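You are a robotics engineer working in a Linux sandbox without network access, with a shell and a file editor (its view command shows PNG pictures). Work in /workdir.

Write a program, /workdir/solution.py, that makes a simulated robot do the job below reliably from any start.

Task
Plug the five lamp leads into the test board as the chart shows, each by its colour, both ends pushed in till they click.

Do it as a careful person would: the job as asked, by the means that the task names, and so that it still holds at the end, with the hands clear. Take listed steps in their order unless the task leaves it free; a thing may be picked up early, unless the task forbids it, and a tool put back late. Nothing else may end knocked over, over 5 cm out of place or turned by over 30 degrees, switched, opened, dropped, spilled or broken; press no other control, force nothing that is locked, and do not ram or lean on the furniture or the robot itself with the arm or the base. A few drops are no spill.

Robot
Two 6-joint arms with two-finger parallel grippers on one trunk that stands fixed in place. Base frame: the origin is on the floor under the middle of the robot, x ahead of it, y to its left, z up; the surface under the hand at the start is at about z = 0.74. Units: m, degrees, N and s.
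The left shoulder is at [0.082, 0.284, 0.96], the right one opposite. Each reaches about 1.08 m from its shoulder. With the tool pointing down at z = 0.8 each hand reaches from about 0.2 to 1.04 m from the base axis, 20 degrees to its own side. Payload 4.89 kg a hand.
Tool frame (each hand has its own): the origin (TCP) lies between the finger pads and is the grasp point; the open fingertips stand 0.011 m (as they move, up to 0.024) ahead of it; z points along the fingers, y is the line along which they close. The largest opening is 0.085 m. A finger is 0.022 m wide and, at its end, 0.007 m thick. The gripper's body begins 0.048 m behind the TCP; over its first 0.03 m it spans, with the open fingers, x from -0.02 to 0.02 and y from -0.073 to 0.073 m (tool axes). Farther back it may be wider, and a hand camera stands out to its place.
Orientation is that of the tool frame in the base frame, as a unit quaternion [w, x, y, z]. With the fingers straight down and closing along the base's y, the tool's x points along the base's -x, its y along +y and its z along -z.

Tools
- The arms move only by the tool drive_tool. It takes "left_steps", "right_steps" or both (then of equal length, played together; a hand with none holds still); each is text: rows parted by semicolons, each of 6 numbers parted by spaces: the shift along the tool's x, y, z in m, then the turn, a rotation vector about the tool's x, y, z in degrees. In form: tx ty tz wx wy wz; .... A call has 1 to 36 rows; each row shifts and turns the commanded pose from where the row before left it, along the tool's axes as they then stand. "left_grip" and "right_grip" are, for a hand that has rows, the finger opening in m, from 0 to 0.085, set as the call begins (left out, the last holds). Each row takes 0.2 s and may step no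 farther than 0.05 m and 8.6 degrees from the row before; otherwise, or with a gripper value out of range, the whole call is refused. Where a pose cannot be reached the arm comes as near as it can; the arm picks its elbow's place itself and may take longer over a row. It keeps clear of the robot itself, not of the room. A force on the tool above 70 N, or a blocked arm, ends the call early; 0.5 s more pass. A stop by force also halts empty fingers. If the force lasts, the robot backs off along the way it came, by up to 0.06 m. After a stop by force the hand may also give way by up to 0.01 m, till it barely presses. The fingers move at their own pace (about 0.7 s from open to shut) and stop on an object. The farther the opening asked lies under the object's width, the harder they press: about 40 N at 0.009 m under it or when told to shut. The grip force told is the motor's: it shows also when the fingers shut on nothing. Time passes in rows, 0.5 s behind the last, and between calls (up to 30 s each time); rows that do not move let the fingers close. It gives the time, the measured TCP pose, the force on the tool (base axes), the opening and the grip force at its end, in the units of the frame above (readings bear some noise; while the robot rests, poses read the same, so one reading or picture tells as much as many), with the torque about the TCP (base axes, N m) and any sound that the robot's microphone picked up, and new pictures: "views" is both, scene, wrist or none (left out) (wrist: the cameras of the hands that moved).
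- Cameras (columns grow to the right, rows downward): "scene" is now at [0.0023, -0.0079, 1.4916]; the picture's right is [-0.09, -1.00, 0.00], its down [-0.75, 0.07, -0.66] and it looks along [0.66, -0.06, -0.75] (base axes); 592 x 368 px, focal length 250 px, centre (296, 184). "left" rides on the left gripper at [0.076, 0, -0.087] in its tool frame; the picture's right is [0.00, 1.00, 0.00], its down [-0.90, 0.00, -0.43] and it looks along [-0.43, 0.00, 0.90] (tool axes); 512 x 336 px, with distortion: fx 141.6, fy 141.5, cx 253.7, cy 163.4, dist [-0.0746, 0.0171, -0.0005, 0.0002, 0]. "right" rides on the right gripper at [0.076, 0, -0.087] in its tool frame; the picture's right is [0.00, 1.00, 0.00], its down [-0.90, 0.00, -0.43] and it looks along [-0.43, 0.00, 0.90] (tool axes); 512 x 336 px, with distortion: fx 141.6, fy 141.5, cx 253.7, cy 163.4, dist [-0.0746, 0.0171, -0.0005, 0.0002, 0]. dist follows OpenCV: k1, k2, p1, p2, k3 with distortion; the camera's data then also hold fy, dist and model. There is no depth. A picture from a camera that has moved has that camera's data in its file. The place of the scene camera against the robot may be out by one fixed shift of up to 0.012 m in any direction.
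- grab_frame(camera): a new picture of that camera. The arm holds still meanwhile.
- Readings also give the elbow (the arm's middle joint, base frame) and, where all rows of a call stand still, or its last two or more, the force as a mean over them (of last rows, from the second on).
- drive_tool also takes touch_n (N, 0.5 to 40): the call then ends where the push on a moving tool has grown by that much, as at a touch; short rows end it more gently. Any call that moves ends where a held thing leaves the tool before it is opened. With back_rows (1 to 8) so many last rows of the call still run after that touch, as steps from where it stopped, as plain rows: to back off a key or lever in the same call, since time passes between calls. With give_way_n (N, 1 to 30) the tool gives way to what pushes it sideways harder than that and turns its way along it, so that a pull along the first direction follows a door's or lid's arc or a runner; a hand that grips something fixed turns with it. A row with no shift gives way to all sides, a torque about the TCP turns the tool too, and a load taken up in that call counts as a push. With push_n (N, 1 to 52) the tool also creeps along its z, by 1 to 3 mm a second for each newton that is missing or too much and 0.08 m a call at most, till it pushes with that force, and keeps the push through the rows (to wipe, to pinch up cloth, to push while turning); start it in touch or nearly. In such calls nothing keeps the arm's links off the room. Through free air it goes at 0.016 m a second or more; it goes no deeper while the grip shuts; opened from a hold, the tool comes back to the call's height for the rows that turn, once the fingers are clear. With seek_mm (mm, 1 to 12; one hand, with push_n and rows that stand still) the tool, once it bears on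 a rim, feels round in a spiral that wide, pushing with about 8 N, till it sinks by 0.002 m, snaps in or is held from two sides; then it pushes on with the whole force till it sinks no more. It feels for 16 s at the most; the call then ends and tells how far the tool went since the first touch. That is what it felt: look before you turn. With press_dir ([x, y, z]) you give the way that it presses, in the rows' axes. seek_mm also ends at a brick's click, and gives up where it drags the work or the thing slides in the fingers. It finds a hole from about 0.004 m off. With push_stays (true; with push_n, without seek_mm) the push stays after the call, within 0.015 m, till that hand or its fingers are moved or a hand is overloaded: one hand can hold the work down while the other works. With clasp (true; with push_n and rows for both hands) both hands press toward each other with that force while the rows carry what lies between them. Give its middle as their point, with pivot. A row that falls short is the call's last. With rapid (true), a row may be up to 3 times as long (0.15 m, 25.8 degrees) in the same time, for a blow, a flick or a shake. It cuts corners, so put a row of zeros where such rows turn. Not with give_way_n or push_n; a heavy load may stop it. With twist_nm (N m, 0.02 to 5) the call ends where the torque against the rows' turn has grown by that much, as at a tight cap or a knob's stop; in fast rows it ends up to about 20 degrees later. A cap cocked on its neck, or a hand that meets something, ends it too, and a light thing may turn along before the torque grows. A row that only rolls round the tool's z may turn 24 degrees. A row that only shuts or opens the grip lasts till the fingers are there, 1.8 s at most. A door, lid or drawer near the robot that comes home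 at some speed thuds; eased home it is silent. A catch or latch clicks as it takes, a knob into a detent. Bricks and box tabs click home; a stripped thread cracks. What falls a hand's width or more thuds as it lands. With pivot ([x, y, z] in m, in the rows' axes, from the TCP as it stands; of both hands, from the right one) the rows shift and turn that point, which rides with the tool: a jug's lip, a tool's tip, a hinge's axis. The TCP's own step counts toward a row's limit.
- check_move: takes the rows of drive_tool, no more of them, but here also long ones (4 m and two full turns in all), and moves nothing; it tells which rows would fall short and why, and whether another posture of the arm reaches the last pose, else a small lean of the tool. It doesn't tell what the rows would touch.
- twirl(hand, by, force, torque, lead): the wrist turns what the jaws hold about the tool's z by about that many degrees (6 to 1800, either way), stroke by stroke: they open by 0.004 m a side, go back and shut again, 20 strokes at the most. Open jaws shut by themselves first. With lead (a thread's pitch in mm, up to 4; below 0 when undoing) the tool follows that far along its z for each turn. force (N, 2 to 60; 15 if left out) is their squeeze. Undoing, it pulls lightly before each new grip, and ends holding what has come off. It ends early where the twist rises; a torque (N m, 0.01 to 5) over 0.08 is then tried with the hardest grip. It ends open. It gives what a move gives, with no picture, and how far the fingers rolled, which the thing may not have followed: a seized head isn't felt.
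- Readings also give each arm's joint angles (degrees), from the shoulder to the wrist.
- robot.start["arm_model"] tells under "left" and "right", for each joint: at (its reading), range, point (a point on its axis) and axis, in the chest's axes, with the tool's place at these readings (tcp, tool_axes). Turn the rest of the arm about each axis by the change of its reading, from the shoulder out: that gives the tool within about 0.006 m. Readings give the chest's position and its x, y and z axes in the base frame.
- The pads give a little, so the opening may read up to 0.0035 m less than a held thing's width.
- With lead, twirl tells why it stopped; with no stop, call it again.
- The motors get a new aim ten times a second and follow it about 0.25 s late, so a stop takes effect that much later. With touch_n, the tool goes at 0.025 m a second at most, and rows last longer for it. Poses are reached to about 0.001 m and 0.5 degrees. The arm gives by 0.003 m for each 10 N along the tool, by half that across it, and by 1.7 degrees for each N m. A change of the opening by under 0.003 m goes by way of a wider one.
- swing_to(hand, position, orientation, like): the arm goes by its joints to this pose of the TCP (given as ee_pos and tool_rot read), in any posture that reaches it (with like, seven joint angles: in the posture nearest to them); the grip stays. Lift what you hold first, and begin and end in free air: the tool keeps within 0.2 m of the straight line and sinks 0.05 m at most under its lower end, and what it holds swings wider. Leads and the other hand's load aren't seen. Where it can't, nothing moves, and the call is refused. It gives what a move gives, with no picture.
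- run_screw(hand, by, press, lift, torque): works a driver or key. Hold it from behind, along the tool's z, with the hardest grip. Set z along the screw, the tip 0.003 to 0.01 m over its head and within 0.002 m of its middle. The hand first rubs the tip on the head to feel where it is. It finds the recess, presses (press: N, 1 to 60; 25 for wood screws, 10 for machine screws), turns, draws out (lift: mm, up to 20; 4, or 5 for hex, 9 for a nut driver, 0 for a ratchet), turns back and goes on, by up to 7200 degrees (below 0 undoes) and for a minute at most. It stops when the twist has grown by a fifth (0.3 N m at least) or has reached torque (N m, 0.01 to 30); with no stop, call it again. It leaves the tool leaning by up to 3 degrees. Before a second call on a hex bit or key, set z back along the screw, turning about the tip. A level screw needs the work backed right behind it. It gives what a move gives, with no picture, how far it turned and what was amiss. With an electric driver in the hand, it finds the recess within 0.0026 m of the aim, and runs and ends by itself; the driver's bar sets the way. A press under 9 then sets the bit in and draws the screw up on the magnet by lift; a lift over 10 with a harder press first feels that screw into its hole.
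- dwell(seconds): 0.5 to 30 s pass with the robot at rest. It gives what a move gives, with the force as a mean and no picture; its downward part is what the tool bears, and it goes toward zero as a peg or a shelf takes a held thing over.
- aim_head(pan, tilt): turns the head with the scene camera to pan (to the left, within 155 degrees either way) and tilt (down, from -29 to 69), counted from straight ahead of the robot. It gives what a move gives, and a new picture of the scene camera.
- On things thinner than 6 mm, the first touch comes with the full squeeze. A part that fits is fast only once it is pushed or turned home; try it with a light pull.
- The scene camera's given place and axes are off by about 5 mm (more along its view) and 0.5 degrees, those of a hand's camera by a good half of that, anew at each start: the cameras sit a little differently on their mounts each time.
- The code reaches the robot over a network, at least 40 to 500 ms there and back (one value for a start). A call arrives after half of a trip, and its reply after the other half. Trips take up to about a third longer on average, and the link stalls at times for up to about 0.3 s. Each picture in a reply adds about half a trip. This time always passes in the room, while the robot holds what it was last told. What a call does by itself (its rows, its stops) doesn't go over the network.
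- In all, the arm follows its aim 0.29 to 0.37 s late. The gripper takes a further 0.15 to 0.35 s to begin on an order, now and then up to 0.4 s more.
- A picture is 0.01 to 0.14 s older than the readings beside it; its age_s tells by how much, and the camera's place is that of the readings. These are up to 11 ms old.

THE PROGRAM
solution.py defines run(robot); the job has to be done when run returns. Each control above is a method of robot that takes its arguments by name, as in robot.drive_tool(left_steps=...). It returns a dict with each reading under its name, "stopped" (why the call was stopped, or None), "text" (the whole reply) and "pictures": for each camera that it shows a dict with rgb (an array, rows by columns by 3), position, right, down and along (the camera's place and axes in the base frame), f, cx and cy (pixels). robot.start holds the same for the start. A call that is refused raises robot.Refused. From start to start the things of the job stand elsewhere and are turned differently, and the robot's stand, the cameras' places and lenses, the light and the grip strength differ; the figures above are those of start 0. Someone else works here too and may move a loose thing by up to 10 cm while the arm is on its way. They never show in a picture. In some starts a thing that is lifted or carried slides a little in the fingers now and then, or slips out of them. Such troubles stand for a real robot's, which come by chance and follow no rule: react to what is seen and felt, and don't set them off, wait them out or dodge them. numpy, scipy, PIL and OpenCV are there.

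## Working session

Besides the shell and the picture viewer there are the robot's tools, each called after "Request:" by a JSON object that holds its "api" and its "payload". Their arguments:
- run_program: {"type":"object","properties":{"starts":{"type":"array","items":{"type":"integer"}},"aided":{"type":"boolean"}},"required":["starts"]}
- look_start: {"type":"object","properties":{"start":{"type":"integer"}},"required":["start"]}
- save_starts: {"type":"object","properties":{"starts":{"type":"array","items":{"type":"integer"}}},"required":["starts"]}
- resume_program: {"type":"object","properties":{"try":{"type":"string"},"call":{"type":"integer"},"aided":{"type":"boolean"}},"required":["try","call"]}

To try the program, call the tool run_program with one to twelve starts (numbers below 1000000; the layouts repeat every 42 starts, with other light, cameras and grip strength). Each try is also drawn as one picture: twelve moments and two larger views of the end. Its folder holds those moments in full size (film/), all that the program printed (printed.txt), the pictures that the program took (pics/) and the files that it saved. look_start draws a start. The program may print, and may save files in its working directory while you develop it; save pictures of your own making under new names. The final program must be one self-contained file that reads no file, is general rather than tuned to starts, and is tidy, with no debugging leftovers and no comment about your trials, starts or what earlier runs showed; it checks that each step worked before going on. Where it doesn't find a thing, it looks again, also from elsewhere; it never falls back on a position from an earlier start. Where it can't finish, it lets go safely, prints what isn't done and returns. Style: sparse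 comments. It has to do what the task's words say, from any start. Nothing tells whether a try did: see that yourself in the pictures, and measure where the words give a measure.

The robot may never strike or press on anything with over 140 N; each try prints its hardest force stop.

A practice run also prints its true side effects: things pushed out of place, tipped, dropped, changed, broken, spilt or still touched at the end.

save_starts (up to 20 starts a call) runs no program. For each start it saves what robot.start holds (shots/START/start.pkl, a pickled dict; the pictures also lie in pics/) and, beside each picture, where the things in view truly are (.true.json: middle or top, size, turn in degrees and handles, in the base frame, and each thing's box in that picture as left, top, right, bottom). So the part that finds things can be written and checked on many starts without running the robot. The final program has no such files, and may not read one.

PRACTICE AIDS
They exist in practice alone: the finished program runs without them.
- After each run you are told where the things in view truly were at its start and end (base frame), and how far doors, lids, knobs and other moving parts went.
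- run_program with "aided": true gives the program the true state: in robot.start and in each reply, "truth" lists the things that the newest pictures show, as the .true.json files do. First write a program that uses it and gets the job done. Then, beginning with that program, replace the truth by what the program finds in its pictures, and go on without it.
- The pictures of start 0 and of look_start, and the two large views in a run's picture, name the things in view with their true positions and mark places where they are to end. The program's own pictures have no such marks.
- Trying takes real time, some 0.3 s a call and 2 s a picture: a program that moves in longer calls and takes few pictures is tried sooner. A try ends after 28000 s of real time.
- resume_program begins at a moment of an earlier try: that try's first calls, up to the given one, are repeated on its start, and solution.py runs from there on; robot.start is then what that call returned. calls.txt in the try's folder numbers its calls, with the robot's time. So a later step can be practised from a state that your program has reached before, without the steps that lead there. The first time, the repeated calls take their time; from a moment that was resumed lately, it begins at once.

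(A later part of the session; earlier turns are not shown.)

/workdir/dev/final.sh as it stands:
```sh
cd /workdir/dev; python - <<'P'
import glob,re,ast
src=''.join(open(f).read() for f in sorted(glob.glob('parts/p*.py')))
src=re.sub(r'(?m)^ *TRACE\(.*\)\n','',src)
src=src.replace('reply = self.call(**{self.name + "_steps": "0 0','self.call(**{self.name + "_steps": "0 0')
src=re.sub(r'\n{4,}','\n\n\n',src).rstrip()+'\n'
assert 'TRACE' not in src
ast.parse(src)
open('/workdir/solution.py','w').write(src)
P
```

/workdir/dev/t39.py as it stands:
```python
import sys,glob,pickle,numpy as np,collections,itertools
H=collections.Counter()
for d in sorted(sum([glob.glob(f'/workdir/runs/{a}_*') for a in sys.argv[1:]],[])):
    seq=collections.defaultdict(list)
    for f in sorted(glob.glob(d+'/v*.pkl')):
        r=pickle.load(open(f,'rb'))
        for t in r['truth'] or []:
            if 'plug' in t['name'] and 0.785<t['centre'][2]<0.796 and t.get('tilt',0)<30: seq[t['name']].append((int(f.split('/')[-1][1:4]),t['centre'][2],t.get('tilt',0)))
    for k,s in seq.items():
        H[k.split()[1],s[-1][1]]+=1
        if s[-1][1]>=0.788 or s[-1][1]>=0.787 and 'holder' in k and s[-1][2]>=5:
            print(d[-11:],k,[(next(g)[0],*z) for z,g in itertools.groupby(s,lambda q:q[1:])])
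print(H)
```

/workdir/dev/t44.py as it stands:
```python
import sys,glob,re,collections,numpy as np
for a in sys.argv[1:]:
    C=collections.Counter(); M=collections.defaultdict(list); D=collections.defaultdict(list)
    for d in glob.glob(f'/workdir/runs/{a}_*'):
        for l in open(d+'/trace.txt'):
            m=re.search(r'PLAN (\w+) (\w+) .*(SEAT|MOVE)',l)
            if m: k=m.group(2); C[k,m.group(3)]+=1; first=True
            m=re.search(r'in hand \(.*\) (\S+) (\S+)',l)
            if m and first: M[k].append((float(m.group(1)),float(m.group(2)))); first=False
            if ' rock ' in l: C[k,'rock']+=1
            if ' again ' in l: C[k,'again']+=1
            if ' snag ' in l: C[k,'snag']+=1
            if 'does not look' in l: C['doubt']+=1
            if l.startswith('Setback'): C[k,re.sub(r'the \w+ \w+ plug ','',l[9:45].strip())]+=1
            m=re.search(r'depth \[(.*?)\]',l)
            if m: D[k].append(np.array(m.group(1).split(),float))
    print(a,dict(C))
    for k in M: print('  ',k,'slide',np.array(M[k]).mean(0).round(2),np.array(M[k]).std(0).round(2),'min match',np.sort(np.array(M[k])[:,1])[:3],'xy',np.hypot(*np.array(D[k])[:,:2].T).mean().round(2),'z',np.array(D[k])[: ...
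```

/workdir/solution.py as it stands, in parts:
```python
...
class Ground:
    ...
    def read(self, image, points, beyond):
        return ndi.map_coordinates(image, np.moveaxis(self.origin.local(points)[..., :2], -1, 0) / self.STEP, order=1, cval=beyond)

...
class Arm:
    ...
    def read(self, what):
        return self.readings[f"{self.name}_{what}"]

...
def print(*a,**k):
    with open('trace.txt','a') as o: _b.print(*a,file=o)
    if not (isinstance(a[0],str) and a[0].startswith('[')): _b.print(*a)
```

Request:
{"api": "run_program", "payload": {"starts": [127,129,131,133,135,137,139,141,143,145,147,149], "aided": true}}

```text
start 127: the program ran to its end; ended at 1076 s after 311 calls; force stops 0; side effects: none; picture: runs/024_start127/film.png
truly, at the start (base frame, m): red lamp lead middle [0.751, -0.288, 0.744]; red holder plug middle [0.903, -0.287, 0.75], turned -90.0 degrees; red banded flat plug middle [0.601, -0.289, 0.747], turned -90.0 degrees; yellow lamp lead middle [0.741, 0.12, 0.744]; yellow holder plug middle [0.88, 0.179, 0.75], turned -67.0 degrees; yellow banded flat plug middle [0.603, 0.062, 0.747], turned -67.0 degrees; green lamp lead middle [0.82, 0.275, 0.745]; green holder plug middle [0.963, 0.322, 0.75], turned -74.0 degrees; green banded flat plug middle [0.686, 0.21, 0.748], turned -59.0 degrees; blue lamp lead middle [0.887, -0.358, 0.744]; blue holder plug middle [1.028, -0.413, 0.75], turned -111.0 degrees; blue banded flat plug middle [0.747, -0.304, 0.747], turned -111.0 degrees; black lamp lead middle [0.747, 0.272, 0.744]; black holder plug middle [0.896, 0.252, 0.75], turned -95.0 degrees; black banded flat plug middle [0.6, 0.298, 0.747], turned -99.0 degrees
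truly, at the end (base frame, m): red lamp lead middle [0.798, -0.021, 0.859]; red holder plug middle [0.84, 0.04, 0.786], turned -7.0 degrees; red banded flat plug middle [0.736, -0.08, 0.787], turned -91.0 degrees; yellow lamp lead middle [0.793, 0.013, 0.864]; yellow holder plug middle [0.84, -0.02, 0.786], turned -60.0 degrees; yellow banded flat plug middle [0.735, 0.04, 0.787], turned -90.0 degrees; green lamp lead middle [0.798, -0.053, 0.863]; green holder plug middle [0.84, -0.08, 0.786], turned -61.0 degrees; green banded flat plug middle [0.736, -0.02, 0.787], turned -90.0 degrees; blue lamp lead middle [0.8, -0.167, 0.86]; blue holder plug middle [0.84, -0.14, 0.786], turned -76.0 degrees; blue banded flat plug middle [0.736, -0.2, 0.787], turned -90.0 degrees; black lamp lead middle [0.797, -0.159, 0.862]; black holder plug middle [0.84, -0.201, 0.787], turned -121.0 degrees; black banded flat plug middle [0.736, -0.14, 0.787], turned -90.0 degrees
All five leads are plugged in.
real 1674 cpu 184

start 129: the program ran to its end; ended at 984 s after 291 calls; force stops 0; side effects: none; picture: runs/024_start129/film.png
truly, at the start (base frame, m): red lamp lead middle [0.613, -0.342, 0.744]; red holder plug middle [0.757, -0.386, 0.75], turned -107.0 degrees; red banded flat plug middle [0.469, -0.299, 0.747], turned -107.0 degrees; yellow lamp lead middle [0.75, 0.25, 0.744]; yellow holder plug middle [0.901, 0.252, 0.75], turned -87.0 degrees; yellow banded flat plug middle [0.601, 0.238, 0.747], turned -87.0 degrees; green lamp lead middle [0.71, 0.411, 0.744]; green holder plug middle [0.861, 0.422, 0.75], turned -86.0 degrees; green banded flat plug middle [0.56, 0.4, 0.747], turned -86.0 degrees; blue lamp lead middle [0.666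, -0.221, 0.744]; blue holder plug middle [0.817, -0.229, 0.75], turned -93.0 degrees; blue banded flat plug middle [0.517, -0.213, 0.747], turned -93.0 degrees; black lamp lead middle [0.605, 0.258, 0.746]; black holder plug middle [0.756, 0.241, 0.75], turned -95.0 degrees; black banded flat plug middle [0.456, 0.268, 0.747], turned -95.0 degrees; dust boot middle [0.67, 0.67, 0.755], turned -90.0 degrees
truly, at the end (base frame, m): red lamp lead middle [0.632, 0.092, 0.858]; red holder plug middle [0.69, 0.14, 0.786], turned -136.0 degrees; red banded flat plug middle [0.586, 0.02, 0.787], turned -90.0 degrees; yellow lamp lead middle [0.654, 0.125, 0.841]; yellow holder plug middle [0.69, 0.079, 0.786], turned -85.0 degrees; yellow banded flat plug middle [0.586, 0.14, 0.787], turned -89.0 degrees; green lamp lead middle [0.647, 0.05, 0.864]; green holder plug middle [0.69, 0.02, 0.786], turned -90.0 degrees; green banded flat plug middle [0.586, 0.08, 0.787], turned -89.0 degrees; blue lamp lead middle [0.646, -0.061, 0.861]; blue holder plug middle [0.69, -0.04, 0.786], turned -91.0 degrees; blue banded flat plug middle [0.586, -0.1, 0.787], turned -89.0 degrees; black lamp lead middle [0.644, -0.06, 0.863]; black holder plug middle [0.69, -0.1, 0.786], turned -103.0 degrees; black banded flat plug middle [0.586, -0.04, 0.787], turned -90.0 degrees; lamp holder middle [0.56, 0.68, 0.76], turned -90.0 degrees
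truly, parts that move: brown mailer left front ear turns from 90 (shut) to 0 (open) degrees: -0 at the start, -0 to -0 on the way, -0 at the end; brown mailer left inner wall turns from 90 (shut) to 0 (open) degrees: -0 at the start, -0 to -0 on the way, -0 at the end; brown mailer left wall top turns from 90 (shut) to 0 (open) degrees: -0 at the start, -0 to -0 on the way, -0 at the end
All five leads are plugged in.
real 1468 cpu 152

start 131: the program ran to its end; ended at 1093 s after 332 calls; force stops 0; side effects: none; picture: runs/024_start131/film.png
truly, at the start (base frame, m): red lamp lead middle [0.817, -0.364, 0.744]; red holder plug middle [0.967, -0.371, 0.75], turned -93.0 degrees; red banded flat plug middle [0.667, -0.356, 0.747], turned -93.0 degrees; yellow lamp lead middle [0.876, 0.195, 0.744]; yellow holder plug middle [1.024, 0.223, 0.75], turned -79.0 degrees; yellow banded flat plug middle [0.729, 0.167, 0.747], turned -79.0 degrees; green lamp lead middle [0.747, 0.302, 0.751]; green holder plug middle [0.899, 0.309, 0.75], turned -87.0 degrees; green banded flat plug middle [0.599, 0.293, 0.748], turned -87.0 degrees; blue lamp lead middle [0.901, -0.328, 0.744]; blue holder plug middle [1.044, -0.374, 0.75], turned -108.0 degrees; blue banded flat plug middle [0.758, -0.283, 0.747], turned -108.0 degrees; black lamp lead middle [0.806, 0.278, 0.744]; black holder plug middle [0.956, 0.257, 0.75], turned -98.0 degrees; black banded flat plug middle [0.658, 0.299, 0.747], turned -98.0 degrees
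truly, at the end (base frame, m): red lamp lead middle [0.797, -0.022, 0.861]; red holder plug middle [0.84, 0.04, 0.786], turned -14.0 degrees; red banded flat plug middle [0.736, -0.08, 0.787], turned -89.0 degrees; yellow lamp lead middle [0.799, 0.007, 0.859]; yellow holder plug middle [0.84, -0.02, 0.786], turned -17.0 degrees; yellow banded flat plug middle [0.736, 0.04, 0.787], turned -91.0 degrees; green lamp lead middle [0.797, -0.038, 0.858]; green holder plug middle [0.84, -0.08, 0.786], turned 1.0 degrees; green banded flat plug middle [0.736, -0.02, 0.787], turned -90.0 degrees; blue lamp lead middle [0.782, -0.142, 0.849]; blue holder plug middle [0.84, -0.14, 0.786], turned -129.0 degrees; blue banded flat plug middle [0.736, -0.2, 0.787], turned -91.0 degrees; black lamp lead middle [0.795, -0.159, 0.862]; black holder plug middle [0.84, -0.201, 0.787], turned -119.0 degrees; black banded flat plug middle [0.736, -0.14, 0.787], turned -90.0 degrees
Setback: the blue holder plug is not where it was.
All five leads are plugged in.
real 1689 cpu 196

start 133: the program ran to its end; ended at 950 s after 301 calls; force stops 0; side effects: none; picture: runs/024_start133/film.png
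truly, at the start (base frame, m): red lamp lead middle [0.805, -0.323, 0.744]; red holder plug middle [0.954, -0.348, 0.75], turned -100.0 degrees; red banded flat plug middle [0.657, -0.298, 0.747], turned -100.0 degrees; yellow lamp lead middle [0.693, 0.263, 0.744]; yellow holder plug middle [0.841, 0.288, 0.75], turned -80.0 degrees; yellow banded flat plug middle [0.545, 0.238, 0.747], turned -80.0 degrees; green lamp lead middle [0.779, 0.44, 0.744]; green holder plug middle [0.93, 0.442, 0.75], turned -89.0 degrees; green banded flat plug middle [0.63, 0.438, 0.747], turned -89.0 degrees; blue lamp lead middle [0.791, -0.268, 0.744]; blue holder plug middle [0.938, -0.303, 0.75], turned -104.0 degrees; blue banded flat plug middle [0.645, -0.232, 0.747], turned -104.0 degrees; black lamp lead middle [0.803, 0.313, 0.744]; black holder plug middle [0.951, 0.281, 0.75], turned -100.0 degrees; black banded flat plug middle [0.655, 0.332, 0.747], turned -100.0 degrees; lamp holder middle [0.66, 0.68, 0.76], turned -90.0 degrees
truly, at the end (base frame, m): red lamp lead middle [0.755, 0.074, 0.856]; red holder plug middle [0.79, 0.14, 0.786], turned 56.0 degrees; red banded flat plug middle [0.686, 0.02, 0.787], turned -91.0 degrees; yellow lamp lead middle [0.746, 0.107, 0.856]; yellow holder plug middle [0.79, 0.08, 0.786], turned -75.0 degrees; yellow banded flat plug middle [0.686, 0.14, 0.787], turned -91.0 degrees; green lamp lead middle [0.754, 0.042, 0.859]; green holder plug middle [0.79, 0.02, 0.786], turned -31.0 degrees; green banded flat plug middle [0.686, 0.08, 0.787], turned -90.0 degrees; blue lamp lead middle [0.749, -0.061, 0.859]; blue holder plug middle [0.79, -0.041, 0.786], turned -105.0 degrees; blue banded flat plug middle [0.686, -0.1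, 0.788], turned -90.0 degrees; black lamp lead middle [0.746, -0.054, 0.86]; black holder plug middle [0.79, -0.101, 0.787], turned -121.0 degrees; black banded flat plug middle [0.686, -0.04, 0.787], turned -90.0 degrees; brown mailer left front ear middle [0.582, -0.798, 0.741], turned to -0.0 degrees (shut 90.0, open 0.0)
truly, parts that move: brown mailer left front ear turns from 90 (shut) to 0 (open) degrees: -0 at the start, -0 to -0 on the way, -0 at the end
All five leads are plugged in.
real 1481 cpu 158

start 135: the program ran to its end; ended at 1002 s after 308 calls; force stops 0; side effects: none; picture: runs/024_start135/film.png
truly, at the start (base frame, m): red lamp lead middle [0.735, -0.475, 0.744]; red holder plug middle [0.882, -0.44, 0.75], turned -76.0 degrees; red banded flat plug middle [0.589, -0.511, 0.747], turned -76.0 degrees; yellow lamp lead middle [0.83, 0.151, 0.75]; yellow holder plug middle [0.972, 0.204, 0.75], turned -66.0 degrees; yellow banded flat plug middle [0.698, 0.082, 0.747], turned -66.0 degrees; green lamp lead middle [0.739, 0.198, 0.744]; green holder plug middle [0.883, 0.244, 0.75], turned -73.0 degrees; green banded flat plug middle [0.596, 0.153, 0.747], turned -73.0 degrees; blue lamp lead middle [0.738, -0.408, 0.744]; blue holder plug middle [0.888, -0.393, 0.75], turned -84.0 degrees; blue banded flat plug middle [0.589, -0.423, 0.747], turned -84.0 degrees; black lamp lead middle [0.701, 0.087, 0.751]; black holder plug middle [0.837, 0.149, 0.75], turned -67.0 degrees; black banded flat plug middle [0.56, 0.032, 0.747], turned -67.0 degrees; wiring chart middle [1.033, -0.118, 0.873], turned -82.0 degrees
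truly, at the end (base frame, m): red lamp lead middle [0.748, -0.071, 0.858]; red holder plug middle [0.79, -0.01, 0.786], turned -4.0 degrees; red banded flat plug middle [0.686, -0.13, 0.787], turned -89.0 degrees; yellow lamp lead middle [0.763, -0.01, 0.832]; yellow holder plug middle [0.79, -0.07, 0.786], turned -18.0 degrees; yellow banded flat plug middle [0.686, -0.01, 0.787], turned -89.0 degrees; green lamp lead middle [0.747, -0.104, 0.863]; green holder plug middle [0.79, -0.13, 0.786], turned -60.0 degrees; green banded flat plug middle [0.686, -0.07, 0.787], turned -90.0 degrees; blue lamp lead middle [0.744, -0.211, 0.863]; blue holder plug middle [0.79, -0.19, 0.786], turned -106.0 degrees; blue banded flat plug middle [0.685, -0.25, 0.787], turned -90.0 degrees; black lamp lead middle [0.743, -0.218, 0.865]; black holder plug middle [0.79, -0.251, 0.786], turned -106.0 degrees; black banded flat plug middle [0.685, -0.19, 0.787], turned -90.0 degrees; coiled holder lead middle [0.67, -0.75, 0.749], turned -60.0 degrees
truly, parts that move: brown mailer left inner wall turns from 90 (shut) to 0 (open) degrees: -0 at the start, -0 to -0 on the way, -0 at the end; brown mailer left outer wall turns from 90 (shut) to 0 (open) degrees: -0 at the start, -0 to -0 on the way, -0 at the end; brown mailer left front ear turns from 90 (shut) to 0 (open) degrees: -0 at the start, -0 to -0 on the way, -0 at the end; brown mailer left wall top turns from 90 (shut) to 0 (open) degrees: -0 at the start, -0 to -0 on the way, -0 at the end
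Setback: the yellow holder plug is not where it was.
All five leads are plugged in.
real 1555 cpu 144

start 137: the program ran to its end; ended at 1071 s after 298 calls; force stops 0; side effects: none; picture: runs/024_start137/film.png
truly, at the start (base frame, m): red lamp lead middle [0.725, -0.502, 0.744]; red holder plug middle [0.875, -0.494, 0.75], turned -87.0 degrees; red banded flat plug middle [0.575, -0.51, 0.747], turned -87.0 degrees; yellow lamp lead middle [0.735, 0.077, 0.744]; yellow holder plug middle [0.886, 0.079, 0.75], turned -89.0 degrees; yellow banded flat plug middle [0.585, 0.073, 0.747], turned -89.0 degrees; green lamp lead middle [0.816, 0.283, 0.744]; green holder plug middle [0.966, 0.297, 0.75], turned -85.0 degrees; green banded flat plug middle [0.666, 0.27, 0.747], turned -85.0 degrees; blue lamp lead middle [0.701, -0.372, 0.744]; blue holder plug middle [0.852, -0.372, 0.75], turned -90.0 degrees; blue banded flat plug middle [0.551, -0.373, 0.747], turned -90.0 degrees; black lamp lead middle [0.747, 0.152, 0.744]; black holder plug middle [0.896, 0.125, 0.75], turned -100.0 degrees; black banded flat plug middle [0.6, 0.179, 0.747], turned -100.0 degrees
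truly, at the end (base frame, m): red lamp lead middle [0.751, -0.073, 0.86]; red holder plug middle [0.79, -0.01, 0.786], turned 33.0 degrees; red banded flat plug middle [0.686, -0.13, 0.787], turned -90.0 degrees; yellow lamp lead middle [0.744, -0.039, 0.865]; yellow holder plug middle [0.79, -0.069, 0.787], turned -61.0 degrees; yellow banded flat plug middle [0.686, -0.01, 0.787], turned -89.0 degrees; green lamp lead middle [0.754, -0.093, 0.859]; green holder plug middle [0.79, -0.13, 0.786], turned -59.0 degrees; green banded flat plug middle [0.686, -0.07, 0.787], turned -90.0 degrees; blue lamp lead middle [0.754, -0.217, 0.86]; blue holder plug middle [0.79, -0.19, 0.786], turned -59.0 degrees; blue banded flat plug middle [0.686, -0.25, 0.787], turned -89.0 degrees; black lamp lead middle [0.746, -0.209, 0.86]; black holder plug middle [0.79, -0.251, 0.786], turned -106.0 degrees; black banded flat plug middle [0.685, -0.19, 0.787], turned -90.0 degrees; lamp holder middle [0.66, 0.53, 0.76], turned -90.0 degrees
truly, parts that move: brown mailer left inner wall turns from 90 (shut) to 0 (open) degrees: -0 at the start, -0 to -0 on the way, -0 at the end; brown mailer left wall top turns from 90 (shut) to 0 (open) degrees: -0 at the start, -0 to -0 on the way, -0 at the end; brown mailer left outer wall turns from 90 (shut) to 0 (open) degrees: -0 at the start, -0 to -0 on the way, -0 at the end
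All five leads are plugged in.
real 1566 cpu 141

start 139: the program ran to its end; ended at 1053 s after 319 calls; force stops 0; side effects: none; picture: runs/024_start139/film.png
truly, at the start (base frame, m): red lamp lead middle [0.69, -0.323, 0.744]; red holder plug middle [0.841, -0.325, 0.75], turned -91.0 degrees; red banded flat plug middle [0.54, -0.321, 0.747], turned -91.0 degrees; yellow lamp lead middle [0.611, 0.269, 0.744]; yellow holder plug middle [0.762, 0.28, 0.75], turned -95.0 degrees; yellow banded flat plug middle [0.468, 0.227, 0.747], turned -70.0 degrees; green lamp lead middle [0.608, 0.41, 0.744]; green holder plug middle [0.759, 0.422, 0.75], turned -86.0 degrees; green banded flat plug middle [0.459, 0.398, 0.747], turned -86.0 degrees; blue lamp lead middle [0.609, -0.255, 0.744]; blue holder plug middle [0.759, -0.27, 0.75], turned -95.0 degrees; blue banded flat plug middle [0.46, -0.241, 0.747], turned -95.0 degrees; black lamp lead middle [0.583, 0.26, 0.746]; black holder plug middle [0.728, 0.216, 0.75], turned -108.0 degrees; black banded flat plug middle [0.438, 0.297, 0.747], turned -103.0 degrees; wiring chart middle [0.922, 0.019, 0.873], turned -80.0 degrees
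truly, at the end (base frame, m): red lamp lead middle [0.63, 0.093, 0.857]; red holder plug middle [0.69, 0.14, 0.786], turned -136.0 degrees; red banded flat plug middle [0.586, 0.02, 0.787], turned -89.0 degrees; yellow lamp lead middle [0.645, 0.103, 0.863]; yellow holder plug middle [0.69, 0.079, 0.787], turned -89.0 degrees; yellow banded flat plug middle [0.586, 0.14, 0.787], turned -89.0 degrees; green lamp lead middle [0.647, 0.046, 0.864]; green holder plug middle [0.69, 0.02, 0.786], turned -73.0 degrees; green banded flat plug middle [0.586, 0.08, 0.787], turned -89.0 degrees; blue lamp lead middle [0.652, -0.066, 0.861]; blue holder plug middle [0.69, -0.04, 0.786], turned -44.0 degrees; blue banded flat plug middle [0.586, -0.1, 0.787], turned -90.0 degrees; black lamp lead middle [0.644, -0.058, 0.863]; black holder plug middle [0.69, -0.1, 0.786], turned -134.0 degrees; black banded flat plug middle [0.585, -0.04, 0.787], turned -90.0 degrees; lamp holder middle [0.56, 0.68, 0.76], turned -90.0 degrees
The green holder plug does not look home.
All five leads are plugged in.
real 1616 cpu 153

start 141: the program ran to its end; ended at 1039 s after 328 calls; force stops 0; side effects: none; picture: runs/024_start141/film.png
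truly, at the start (base frame, m): red lamp lead middle [0.808, -0.429, 0.744]; red holder plug middle [0.959, -0.427, 0.75], turned -89.0 degrees; red banded flat plug middle [0.658, -0.432, 0.747], turned -89.0 degrees; yellow lamp lead middle [0.795, 0.172, 0.744]; yellow holder plug middle [0.945, 0.194, 0.75], turned -82.0 degrees; yellow banded flat plug middle [0.647, 0.15, 0.747], turned -82.0 degrees; green lamp lead middle [0.771, 0.282, 0.744]; green holder plug middle [0.921, 0.269, 0.75], turned -95.0 degrees; green banded flat plug middle [0.622, 0.295, 0.747], turned -95.0 degrees; blue lamp lead middle [0.704, -0.344, 0.744]; blue holder plug middle [0.855, -0.337, 0.75], turned -87.0 degrees; blue banded flat plug middle [0.554, -0.351, 0.747], turned -88.0 degrees; black lamp lead middle [0.687, 0.254, 0.744]; black holder plug middle [0.832, 0.218, 0.75], turned -107.0 degrees; black banded flat plug middle [0.544, 0.304, 0.747], turned -107.0 degrees
truly, at the end (base frame, m): red lamp lead middle [0.747, -0.021, 0.86]; red holder plug middle [0.79, 0.04, 0.786], turned -31.0 degrees; red banded flat plug middle [0.686, -0.08, 0.787], turned -91.0 degrees; yellow lamp lead middle [0.745, 0.012, 0.861]; yellow holder plug middle [0.79, -0.02, 0.786], turned -59.0 degrees; yellow banded flat plug middle [0.686, 0.04, 0.787], turned -91.0 degrees; green lamp lead middle [0.744, -0.068, 0.859]; green holder plug middle [0.79, -0.08, 0.786], turned -14.0 degrees; green banded flat plug middle [0.686, -0.02, 0.787], turned -90.0 degrees; blue lamp lead middle [0.737, -0.151, 0.855]; blue holder plug middle [0.79, -0.14, 0.786], turned -103.0 degrees; blue banded flat plug middle [0.686, -0.2, 0.787], turned -90.0 degrees; black lamp lead middle [0.741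, -0.173, 0.865]; black holder plug middle [0.79, -0.2, 0.786], turned -105.0 degrees; black banded flat plug middle [0.685, -0.14, 0.787], turned -90.0 degrees; lamp holder middle [0.66, 0.58, 0.76], turned -90.0 degrees
truly, parts that move: brown mailer left inner wall turns from 90 (shut) to 0 (open) degrees: -0 at the start, -0 to -0 on the way, -0 at the end
All five leads are plugged in.
real 1594 cpu 143

start 143: the program ran to its end; ended at 893 s after 291 calls; force stops 0; side effects: none; picture: runs/024_start143/film.png
truly, at the start (base frame, m): red lamp lead middle [0.6, -0.308, 0.744]; red holder plug middle [0.751, -0.311, 0.75], turned -91.0 degrees; red banded flat plug middle [0.45, -0.305, 0.747], turned -91.0 degrees; yellow lamp lead middle [0.71, 0.307, 0.744]; yellow holder plug middle [0.861, 0.29, 0.75], turned -98.0 degrees; yellow banded flat plug middle [0.56, 0.327, 0.747], turned -100.0 degrees; green lamp lead middle [0.586, 0.425, 0.744]; green holder plug middle [0.736, 0.412, 0.75], turned -95.0 degrees; green banded flat plug middle [0.436, 0.438, 0.747], turned -95.0 degrees; blue lamp lead middle [0.614, -0.204, 0.744]; blue holder plug middle [0.754, -0.26, 0.75], turned -112.0 degrees; blue banded flat plug middle [0.474, -0.149, 0.747], turned -112.0 degrees; black lamp lead middle [0.658, 0.345, 0.744]; black holder plug middle [0.807, 0.313, 0.75], turned -106.0 degrees; black banded flat plug middle [0.509, 0.368, 0.747], turned -100.0 degrees; wiring chart middle [0.922, -0.033, 0.873], turned -93.0 degrees
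truly, at the end (base frame, m): red lamp lead middle [0.629, 0.094, 0.856]; red holder plug middle [0.69, 0.14, 0.786], turned -144.0 degrees; red banded flat plug middle [0.586, 0.02, 0.787], turned -90.0 degrees; yellow lamp lead middle [0.643, 0.101, 0.863]; yellow holder plug middle [0.69, 0.079, 0.787], turned -89.0 degrees; yellow banded flat plug middle [0.586, 0.14, 0.787], turned -90.0 degrees; green lamp lead middle [0.645, 0.048, 0.864]; green holder plug middle [0.69, 0.02, 0.786], turned -89.0 degrees; green banded flat plug middle [0.586, 0.08, 0.787], turned -90.0 degrees; blue lamp lead middle [0.647, -0.062, 0.862]; blue holder plug middle [0.69, -0.04, 0.786], turned -90.0 degrees; blue banded flat plug middle [0.586, -0.1, 0.787], turned -91.0 degrees; black lamp lead middle [0.643, -0.063, 0.863]; black holder plug middle [0.69, -0.1, 0.786], turned -94.0 degrees; black banded flat plug middle [0.586, -0.04, 0.787], turned -90.0 degrees; lamp holder middle [0.56, 0.68, 0.76], turned -90.0 degrees
truly, parts that move: brown mailer left inner wall turns from 90 (shut) to 0 (open) degrees: -0 at the start, -0 to -0 on the way, -0 at the end
All five leads are plugged in.
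real 1416 cpu 162

start 145: the program ran to its end; ended at 1023 s after 302 calls; force stops 0; side effects: none; picture: runs/024_start145/film.png
truly, at the start (base frame, m): red lamp lead middle [0.647, -0.333, 0.744]; red holder plug middle [0.794, -0.299, 0.75], turned -77.0 degrees; red banded flat plug middle [0.501, -0.367, 0.747], turned -77.0 degrees; yellow lamp lead middle [0.663, 0.222, 0.744]; yellow holder plug middle [0.814, 0.21, 0.75], turned -94.0 degrees; yellow banded flat plug middle [0.513, 0.232, 0.747], turned -94.0 degrees; green lamp lead middle [0.764, 0.407, 0.752]; green holder plug middle [0.914, 0.396, 0.75], turned -94.0 degrees; green banded flat plug middle [0.614, 0.414, 0.747], turned -94.0 degrees; blue lamp lead middle [0.665, -0.169, 0.744]; blue holder plug middle [0.815, -0.184, 0.75], turned -95.0 degrees; blue banded flat plug middle [0.517, -0.141, 0.747], turned -106.0 degrees; black lamp lead middle [0.691, 0.355, 0.744]; black holder plug middle [0.835, 0.399, 0.75], turned -73.0 degrees; black banded flat plug middle [0.547, 0.311, 0.747], turned -73.0 degrees
truly, at the end (base frame, m): red lamp lead middle [0.673, 0.102, 0.844]; red holder plug middle [0.74, 0.14, 0.786], turned -161.0 degrees; red banded flat plug middle [0.636, 0.02, 0.787], turned -89.0 degrees; yellow lamp lead middle [0.704, 0.121, 0.831]; yellow holder plug middle [0.74, 0.08, 0.786], turned -86.0 degrees; yellow banded flat plug middle [0.636, 0.14, 0.787], turned -89.0 degrees; green lamp lead middle [0.706, 0.05, 0.861]; green holder plug middle [0.74, 0.02, 0.786], turned -75.0 degrees; green banded flat plug middle [0.636, 0.08, 0.787], turned -90.0 degrees; blue lamp lead middle [0.693, -0.06, 0.862]; blue holder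 plug middle [0.74, -0.04, 0.786], turned -121.0 degrees; blue banded flat plug middle [0.636, -0.1, 0.787], turned -90.0 degrees; black lamp lead middle [0.692, -0.061, 0.864]; black holder plug middle [0.74, -0.101, 0.787], turned -103.0 degrees; black banded flat plug middle [0.636, -0.04, 0.787], turned -90.0 degrees; lamp holder middle [0.61, 0.68, 0.76], turned -90.0 degrees
truly, parts that move: brown mailer left front ear turns from 90 (shut) to 0 (open) degrees: -0 at the start, -0 to -0 on the way, -0 at the end
All five leads are plugged in.
real 1564 cpu 160

start 147: the program ran to its end; ended at 971 s after 315 calls; force stops 0; side effects: none; picture: runs/024_start147/film.png
truly, at the start (base frame, m): red lamp lead middle [0.775, -0.283, 0.744]; red holder plug middle [0.917, -0.232, 0.75], turned -73.0 degrees; red banded flat plug middle [0.633, -0.334, 0.747], turned -72.0 degrees; yellow lamp lead middle [0.697, 0.193, 0.745]; yellow holder plug middle [0.848, 0.167, 0.75], turned -95.0 degrees; yellow banded flat plug middle [0.548, 0.195, 0.747], turned -95.0 degrees; green lamp lead middle [0.741, 0.379, 0.744]; green holder plug middle [0.887, 0.339, 0.75], turned -106.0 degrees; green banded flat plug middle [0.597, 0.419, 0.747], turned -106.0 degrees; blue lamp lead middle [0.752, -0.264, 0.746]; blue holder plug middle [0.885, -0.334, 0.75], turned -117.0 degrees; blue banded flat plug middle [0.615, -0.21, 0.747], turned -105.0 degrees; black lamp lead middle [0.639, 0.263, 0.744]; black holder plug middle [0.789, 0.243, 0.75], turned -98.0 degrees; black banded flat plug middle [0.49, 0.284, 0.747], turned -98.0 degrees; lamp holder middle [0.61, 0.68, 0.76], turned -90.0 degrees
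truly, at the end (base frame, m): red lamp lead middle [0.697, 0.081, 0.859]; red holder plug middle [0.741, 0.14, 0.786], turned -30.0 degrees; red banded flat plug middle [0.636, 0.02, 0.787], turned -90.0 degrees; yellow lamp lead middle [0.716, 0.141, 0.827]; yellow holder plug middle [0.74, 0.08, 0.786], turned -45.0 degrees; yellow banded flat plug middle [0.637, 0.14, 0.788], turned -90.0 degrees; green lamp lead middle [0.698, 0.048, 0.864]; green holder plug middle [0.74, 0.02, 0.786], turned -71.0 degrees; green banded flat plug middle [0.636, 0.08, 0.787], turned -90.0 degrees; blue lamp lead middle [0.702, -0.068, 0.862]; blue holder plug middle [0.74, -0.04, 0.786], turned -46.0 degrees; blue banded flat plug middle [0.636, -0.1, 0.787], turned -90.0 degrees; black lamp lead middle [0.694, -0.061, 0.863]; black holder plug middle [0.74, -0.1, 0.786], turned -100.0 degrees; black banded flat plug middle [0.636, -0.04, 0.787], turned -90.0 degrees; lamp holder middle [0.61, 0.68, 0.76], turned -90.0 degrees
truly, parts that move: brown mailer left front ear turns from 90 (shut) to 0 (open) degrees: -0 at the start, -0 to -0 on the way, -0 at the end
All five leads are plugged in.
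real 1500 cpu 151

start 149: the program ran to its end; ended at 967 s after 306 calls; force stops 0; side effects: none; picture: runs/024_start149/film.png
truly, at the start (base frame, m): red lamp lead middle [0.624, -0.324, 0.744]; red holder plug middle [0.767, -0.375, 0.75], turned -110.0 degrees; red banded flat plug middle [0.483, -0.274, 0.747], turned -110.0 degrees; yellow lamp lead middle [0.703, 0.284, 0.744]; yellow holder plug middle [0.846, 0.331, 0.75], turned -72.0 degrees; yellow banded flat plug middle [0.561, 0.236, 0.748], turned -71.0 degrees; green lamp lead middle [0.73, 0.406, 0.744]; green holder plug middle [0.88, 0.398, 0.75], turned -93.0 degrees; green banded flat plug middle [0.58, 0.414, 0.747], turned -93.0 degrees; blue lamp lead middle [0.65, -0.221, 0.744]; blue holder plug middle [0.794, -0.269, 0.75], turned -109.0 degrees; blue banded flat plug middle [0.508, -0.173, 0.747], turned -109.0 degrees; black lamp lead middle [0.615, 0.258, 0.744]; black holder plug middle [0.765, 0.24, 0.75], turned -97.0 degrees; black banded flat plug middle [0.467, 0.275, 0.747], turned -97.0 degrees; dust boot middle [0.67, 0.67, 0.755], turned -90.0 degrees
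truly, at the end (base frame, m): red lamp lead middle [0.651, 0.075, 0.859]; red holder plug middle [0.69, 0.14, 0.786], turned 20.0 degrees; red banded flat plug middle [0.586, 0.02, 0.787], turned -90.0 degrees; yellow lamp lead middle [0.644, 0.111, 0.865]; yellow holder plug middle [0.69, 0.08, 0.786], turned -86.0 degrees; yellow banded flat plug middle [0.585, 0.14, 0.787], turned -90.0 degrees; green lamp lead middle [0.651, 0.047, 0.861]; green holder plug middle [0.69, 0.02, 0.786], turned -54.0 degrees; green banded flat plug middle [0.586, 0.08, 0.787], turned -90.0 degrees; blue lamp lead middle [0.646, -0.063, 0.861]; blue holder plug middle [0.69, -0.04, 0.786], turned -101.0 degrees; blue banded flat plug middle [0.586, -0.1, 0.787], turned -90.0 degrees; black lamp lead middle [0.645, -0.061, 0.863]; black holder plug middle [0.691, -0.101, 0.787], turned -104.0 degrees; black banded flat plug middle [0.586, -0.04, 0.787], turned -90.0 degrees; lamp holder middle [0.56, 0.68, 0.76], turned -90.0 degrees
Setback: the blue holder plug is not where it was.
All five leads are plugged in.
real 1473 cpu 197
```

```bash
cd /workdir/dev; python t39.py 024; python t44.py 024; grep -h -E "snag|Setback|does not look|fell short" ../runs/024_*/trace.txt | cut -c1-200; grep -l "pop" ../runs/024_*/log.txt; grep -h "thud\|crack" ../runs/024_*/log.txt | cut -c1-250 | head; df -h /workdir | tail -1
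```

```text
24_start133 blue banded flat plug [(62, 0.788, 4), (77, 0.788, 3)]
24_start147 yellow banded flat plug [(232, 0.787, 0), (305, 0.788, 4)]
Counter({('banded', 0.787): 58, ('holder', 0.786): 52, ('holder', 0.787): 8, ('banded', 0.788): 2})
024 {('flat', 'SEAT'): 60, ('holder', 'SEAT'): 64, ('holder', 'is not where it'): 2, ('flat', 'again'): 1, ('holder', 'rock'): 5, ('holder', 'again'): 12, 'doubt': 1, ('holder', 'MOVE'): 2, ('flat', 'MOVE'): 1, ('holder', 'is not where'): 1}
   flat slide [0.62 0.62] [0.78 0.03] min match [0.534 0.558 0.584] xy 1.13 z -1.39
   holder slide [-0.16  0.55] [1.05 0.06] min match [0.346 0.406 0.416] xy 1.4 z -0.89
Setback: the blue holder plug is not where it was.
Setback: the yellow holder plug is not where it was.
The green holder plug does not look home.
Setback: the blue holder plug is not where it was.
/dev/vda        252G   22G   60G  27% /
```

View /workdir/runs/024_start147/film.png

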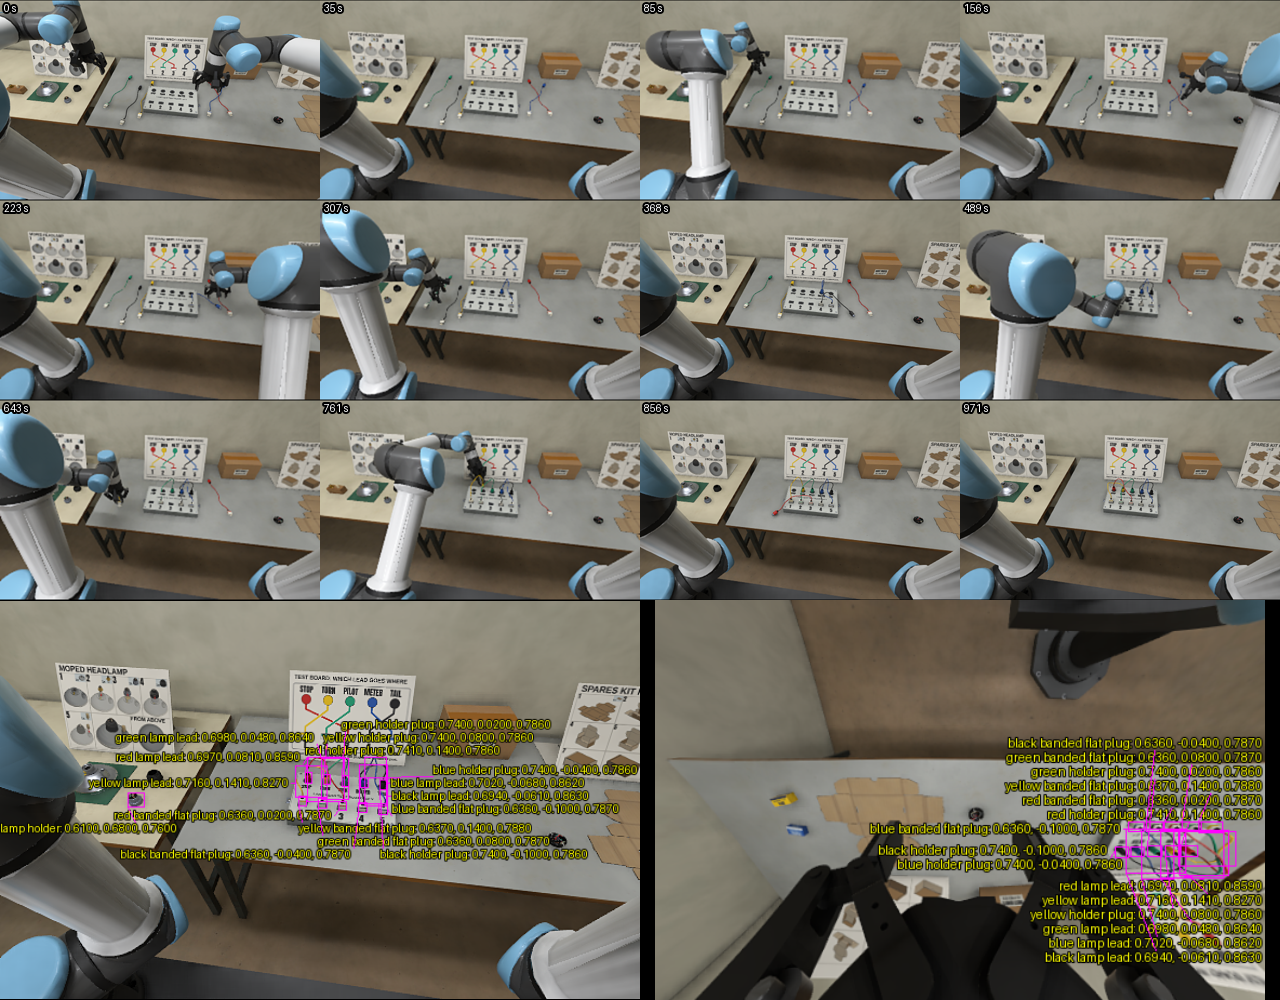

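```bash
cd /workdir/dev; cat vv.py; tail -22 ../runs/024_start147/trace.txt | cut -c1-220; ls ../runs/024_start147/v29* ../runs/024_start147/v3*; echo; grep -n -A6 "PLAN blue flat" ../runs/024_start133/trace.txt | cut -c1-220; grep inspect ../runs/024_start133/trace.txt | cut -c1-200
```

```text
from lib import *
# vv.py cols scale run:n,n,n run:n ...
ims=[]; sc=float(sys.argv[2])
for a in sys.argv[3:]:
    d,ns=a.split(':')
    for n in ns.split(','):
        v=loadview(glob.glob(f'/workdir/runs/{d}/v{int(n):03d}_*.pkl')[0]); im=v.rgb
        if v.hand=='scene':
            S=pickle.load(open(sorted(glob.glob(f'/workdir/runs/{d}/state*.pkl'))[0],'rb')); c=v.project(S['board'][0]).astype(int)
            im=cv2.resize(np.pad(im,((200,200),(200,200),(0,0)))[c[1]+200-75:c[1]+200+60,c[0]+200-88:c[0]+200+88],None,fx=2,fy=2,interpolation=cv2.INTER_CUBIC)
        else: im=im[:270,80:432]
        im=cv2.resize(np.clip(im,0,255).astype(np.uint8),None,fx=sc,fy=sc,interpolation=cv2.INTER_CUBIC); cv2.putText(im,d[4:]+' '+n+' '+v.rec['tag'],(4,16),0,0.5,(255,0,255),2); ims.append(im)
save(ims,int(sys.argv[1]))
[275 836 1301 143] in hand ('red', 'flat') 0.0 0.636
[278 843 1311 143] push snap [0.614  0.0205 0.8069] [-0.5, -0.7, 0.4] : it sank and bears again, or is held fro
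[278 843 1311 143] depth [-1.3826  0.366  -1.8935]
[286 865 1329 146] PLAN red holder at [-0.119  0.203 -0.025] [125.  23.  -0.] err [ 0.4 -0.8 -0.5] left roll 0 slant 40 cam 1 c0 lean 45 trail None SEAT
[288 871 1334 147] hover ('red', 'holder') 0.658 [-0.0001 -0.0002 -0.0001]
[291 878 1340 147] gap 0.021 0.019
[297 902 1392 147] in hand ('red', 'holder') -0.5 0.518
[300 910 1415 147] push snap [0.7548 0.154  0.8073] [0.2, 0.4, 0.8]  it sank and bears again, or is held from
[300 910 1415 147] depth [ 0.5398  0.2606 -1.1009]
[311 955 1481 149] inspect ('black', 'flat') [0.2465 0.5905 0.6155] -1.59
[311 955 1481 149] inspect ('black', 'holder') [0.6623 0.6097 0.6363] -2.035
[311 955 1481 149] inspect ('blue', 'flat') [0.3033 0.519  0.6322] -1.92
[311 955 1481 149] inspect ('blue', 'holder') [0.1168 0.55   0.5547] 0.32
[311 955 1481 150] inspect ('green', 'flat') [0.3094 0.5111 0.2884] -0.929
[311 955 1481 150] inspect ('green', 'holder') [0.5891 0.2252 0.4813] -0.539
[311 955 1482 150] inspect ('red', 'flat') [0.5587 0.5255 0.5624] -1.249
[311 955 1482 150] inspect ('red', 'holder') [0.6616 0.6126 0.4933] 0.532
[311 955 1482 150] inspect ('yellow', 'flat') [0. 0.] 5.0
[314 966 1495 151] inspect ('yellow', 'flat') [0.     0.     0.6072] -0.276
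[314 966 1495 151] inspect ('yellow', 'holder') [0.5999 0.547  0.4721 0.503 ] -1.141
All five leads are plugged in.
real 1500 cpu 151
../runs/024_start147/v297_left.pkl
../runs/024_start147/v305_left.pkl
../runs/024_start147/v308_left.pkl
../runs/024_start147/v311_right.pkl
../runs/024_start147/v314_left.pkl

2:[42 159 403 68] PLAN blue flat at [-0.081 -0.253 -0.033] [ 165.    0. -360.] err [-0.   0.  -0.7] right roll 0 slant 35 cam 1 c0 lean 180 trail -110.0 SEAT
3-[44 163 408 68] hover ('blue', 'flat') 0.597 [-0.0003 -0.0001  0.0006]
4-[47 170 413 68] gap 0.022 0.022
5-[55 189 447 68] in hand ('blue', 'flat') 0.5 0.586
6-[58 205 473 68] push snap [ 0.6631 -0.1005  0.807 ] [-1.5, 0.3, 0.8] : it sank and bears again, or is held fro
7-[58 205 473 68] depth [-1.9345 -0.315  -1.5633]
8-[66 224 510 82] PLAN blue holder at [-0.082 -0.299 -0.028] [-139.   14. -360.] err [ 0.6 -0.7 -1.1] right roll 0 slant 35 cam 1 c0 lean -60 trail None SEAT
[297 934 1461 157] inspect ('black', 'flat') [0.3215 0.6024 0.6057] -1.282
[297 934 1461 157] inspect ('black', 'holder') [0.5896 0.5698 0.6147] -0.13
[297 934 1461 157] inspect ('blue', 'flat') [0.263  0.3458 0.4439] -1.761
[297 934 1461 157] inspect ('blue', 'holder') [0.3596 0.5259 0.4376] 1.358
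[297 934 1461 157] inspect ('green', 'flat') [0.3508 0.59   0.1945] -0.285
[297 934 1462 157] inspect ('green', 'holder') [0.5394 0.3529 0.4945] 0.864
[297 934 1462 157] inspect ('red', 'flat') [0.5536 0.5543 0.5154] -1.079
[297 934 1462 157] inspect ('red', 'holder') [0.5736 0.5459 0.4804] 0.616
[297 934 1462 157] inspect ('yellow', 'flat') [0.0227 0.    ] 2.473
[300 946 1475 158] inspect ('yellow', 'flat') [0.0026 0.     0.5219] -1.159
[300 946 1476 158] inspect ('yellow', 'holder') [0.4506 0.4644 0.4654 0.3872] -1.531
```

```bash
cd /workdir/dev; python vv.py 2 1.8 024_start147:305,314 024_start133:297,300
```

```text
(no output)
```

View /workdir/dev/m.png

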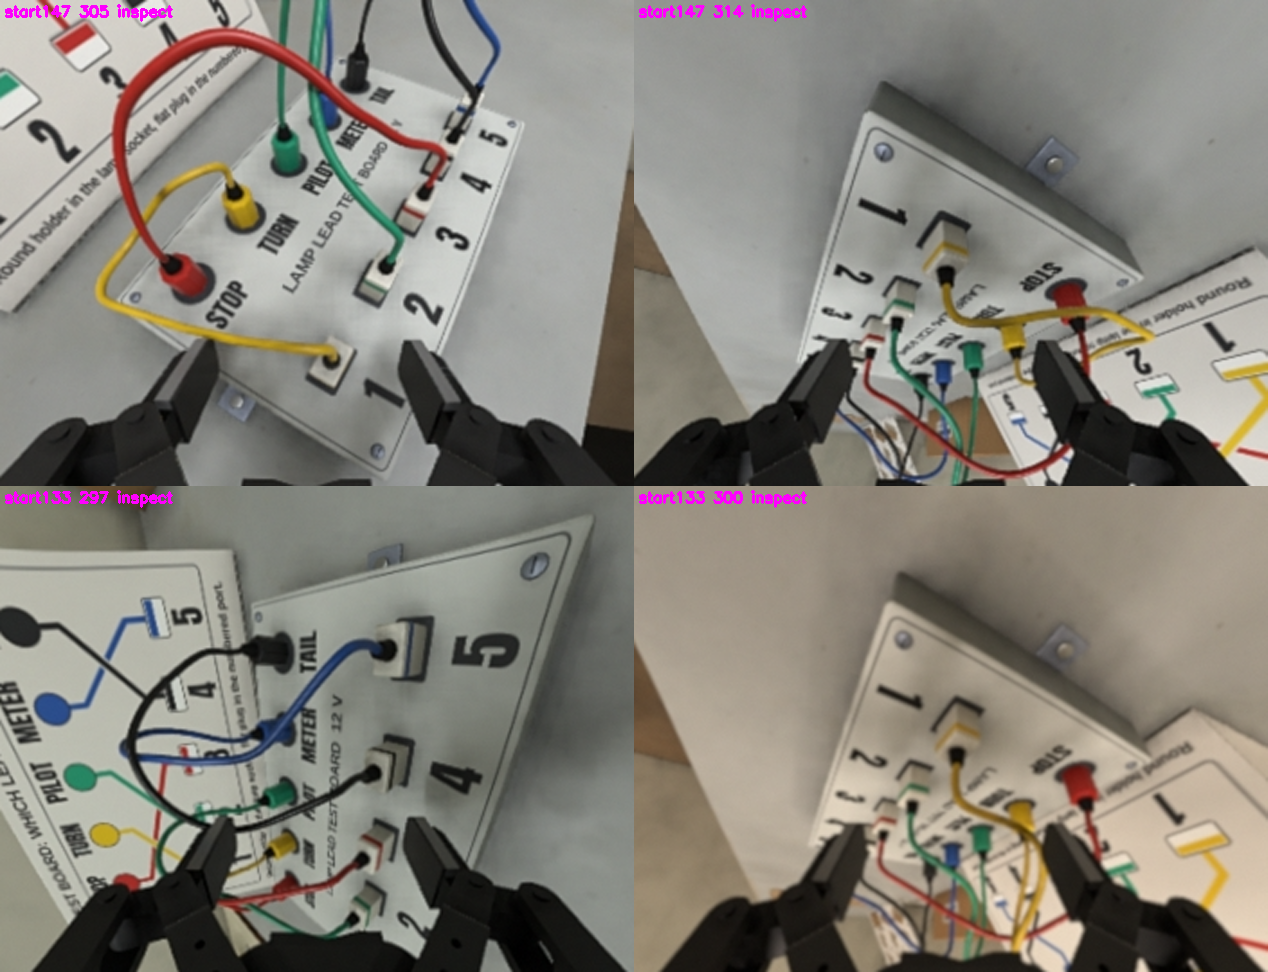

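```bash
cd /workdir/dev; sh final.sh; cd ..; wc -l solution.py; grep -n "TRACE\|pickle\|open(\|truth" solution.py; awk 'length>135' solution.py | wc -l; python - <<'P'
import ast,collections,builtins
src=open('/workdir/solution.py').read(); tree=ast.parse(src)
# unused locals / parameters
for f in ast.walk(tree):
    if isinstance(f,ast.FunctionDef):
        st={n.id for n in ast.walk(f) if isinstance(n,ast.Name) and isinstance(n.ctx,ast.Store)}|{a.arg for a in f.args.args}
        ld={n.id for n in ast.walk(f) if isinstance(n,ast.Name) and isinstance(n.ctx,ast.Load)}
        u=st-ld-{'_','self'}
        if u: print('unused in',f.name,u)
loads={n.id for n in ast.walk(tree) if isinstance(n,ast.Name) and isinstance(n.ctx,ast.Load)}|{n.attr for n in ast.walk(tree) if isinstance(n,ast.Attribute) and isinstance(n.ctx,ast.Load)}
defs={n.name for n in ast.walk(tree) if isinstance(n,(ast.FunctionDef,ast.ClassDef))}|{n.id for s in tree.body if isinstance(s,ast.Assign) for n in ast.walk(s) if isinstance(n,ast.Name) and isinstance(n.ctx,ast.Store)}|{n.attr for n in ast.walk(tree) if isinstance(n,ast.Attribute) and isinstance(n.ctx,ast.Store)}
print('never used',{d for d in defs-loads if not d.startswith('__')})
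names={n.id for n in ast.walk(tree) if isinstance(n,ast.Name) and isinstance(n.ctx,ast.Load)}
known={n.id for n in ast.walk(tree) if isinstance(n,ast.Name) and isinstance(n.ctx,ast.Store)}|defs|{a.arg for n in ast.walk(tree) if isinstance(n,ast.arguments) for a in n.args+[x for x in (n.vararg,n.kwarg) if x]}|set(dir(builtins))|{(a.asname or a.name) for n in ast.walk(tree) if isinstance(n,(ast.Import,ast.ImportFrom)) for a in n.names}|{n.name for n in ast.walk(tree) if isinstance(n,ast.ExceptHandler)}
print('undefined',names-known)
P
grep -n "^ *#\|  # " solution.py; python -c "import solution; print(solution.run)"; rm -rf __pycache__; grep -n -B3 -A3 "^# -----" solution.py | grep -v "^--$" | head -80
```

```text
1831 solution.py
0
never used {'run'}
undefined set()
18:# ---------------------------------------------------------------- geometry
116:# ---------------------------------------------------------------- the robot's body
252:# ---------------------------------------------------------------- board and chart
448:# ---------------------------------------------------------------- plugs
449:# A plug's frame: origin in the middle of its body, z toward its nose, y across its wider side.
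741:# ---------------------------------------------------------------- the room and the arms
1010:# ---------------------------------------------------------------- choosing grasps and ways
1015:# The fingertips stay this far over a lying plug's underside, so that they shut above any cable beside it.
1278:# ---------------------------------------------------------------- the job
1286:# Round sockets from the middle outward, each with the one that goes before it, so that no cable arches over a free socket.
1307:    # -------- seeing
1525:    # -------- handling
1625:        # The latch takes a little before the plug is right home.
1692:                # Shade is easily taken for the black lead, so a finding the other way round counts first.
<function run at 0x7febc86b1e40>
15-COLOURS = ("red", "yellow", "green", "blue", "black")
16-
17-
18:# ---------------------------------------------------------------- geometry
19-
20-def norm(v):
21-    return np.linalg.norm(v, axis=-1)
113-    return points[values.argmax()], values.max()
114-
115-
116:# ---------------------------------------------------------------- the robot's body
117-
118-FINGER_HALF = 0.011
119-CAMERA_AT = np.array([0.076, 0.0, -0.087])
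249-        return cv2.remap(image, uv[..., 0], uv[..., 1], smooth, borderValue=0)
250-
251-
252:# ---------------------------------------------------------------- board and chart
253-
254-TABLE_Z = 0.74
255-BOARD_HALF = np.array([0.10, 0.16])
445-        return self.read(self.map, points, 4.0)
446-
447-
448:# ---------------------------------------------------------------- plugs
449-# A plug's frame: origin in the middle of its body, z toward its nose, y across its wider side.
450-
451-PLUG_HALF = {"holder": np.array([0.0095, 0.0095, 0.012]), "flat": np.array([0.0075, 0.011, 0.012])}
738-                there += ((norm(level(course - room.plugs[other, "flat"].p)) < 0.025) & (read(clues.white, course) > 0.3)).sum()
739-            counts[other] = there + (read(clues.paint[other] * view.free, top) > 0.5).sum() / 2
740-    return max((other for other in counts if counts[other] >= 2), key=counts.get, default=None)
741:# ---------------------------------------------------------------- the room and the arms
742-
743-class Setback(Exception):
744-    """A step that did not work out; looking again and choosing anew may mend it."""
1007-            self.travel(self.home, grip)
1008-
1009-
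1010:# ---------------------------------------------------------------- choosing grasps and ways
1011-
1012-CABLE = 0.25
1013-TRAIL = 0.215
1275-    return min(options, key=lambda option: option[0], default=(0, None))[1]
1276-
1277-
1278:# ---------------------------------------------------------------- the job
1279-
1280-KEYS = list(itertools.product(COLOURS, ("flat", "holder")))
1281-SURVEY_SPOTS = [(-0.09, 0.3), (0.16, 0.3), (0.16, -0.3), (-0.09, -0.3)]
```

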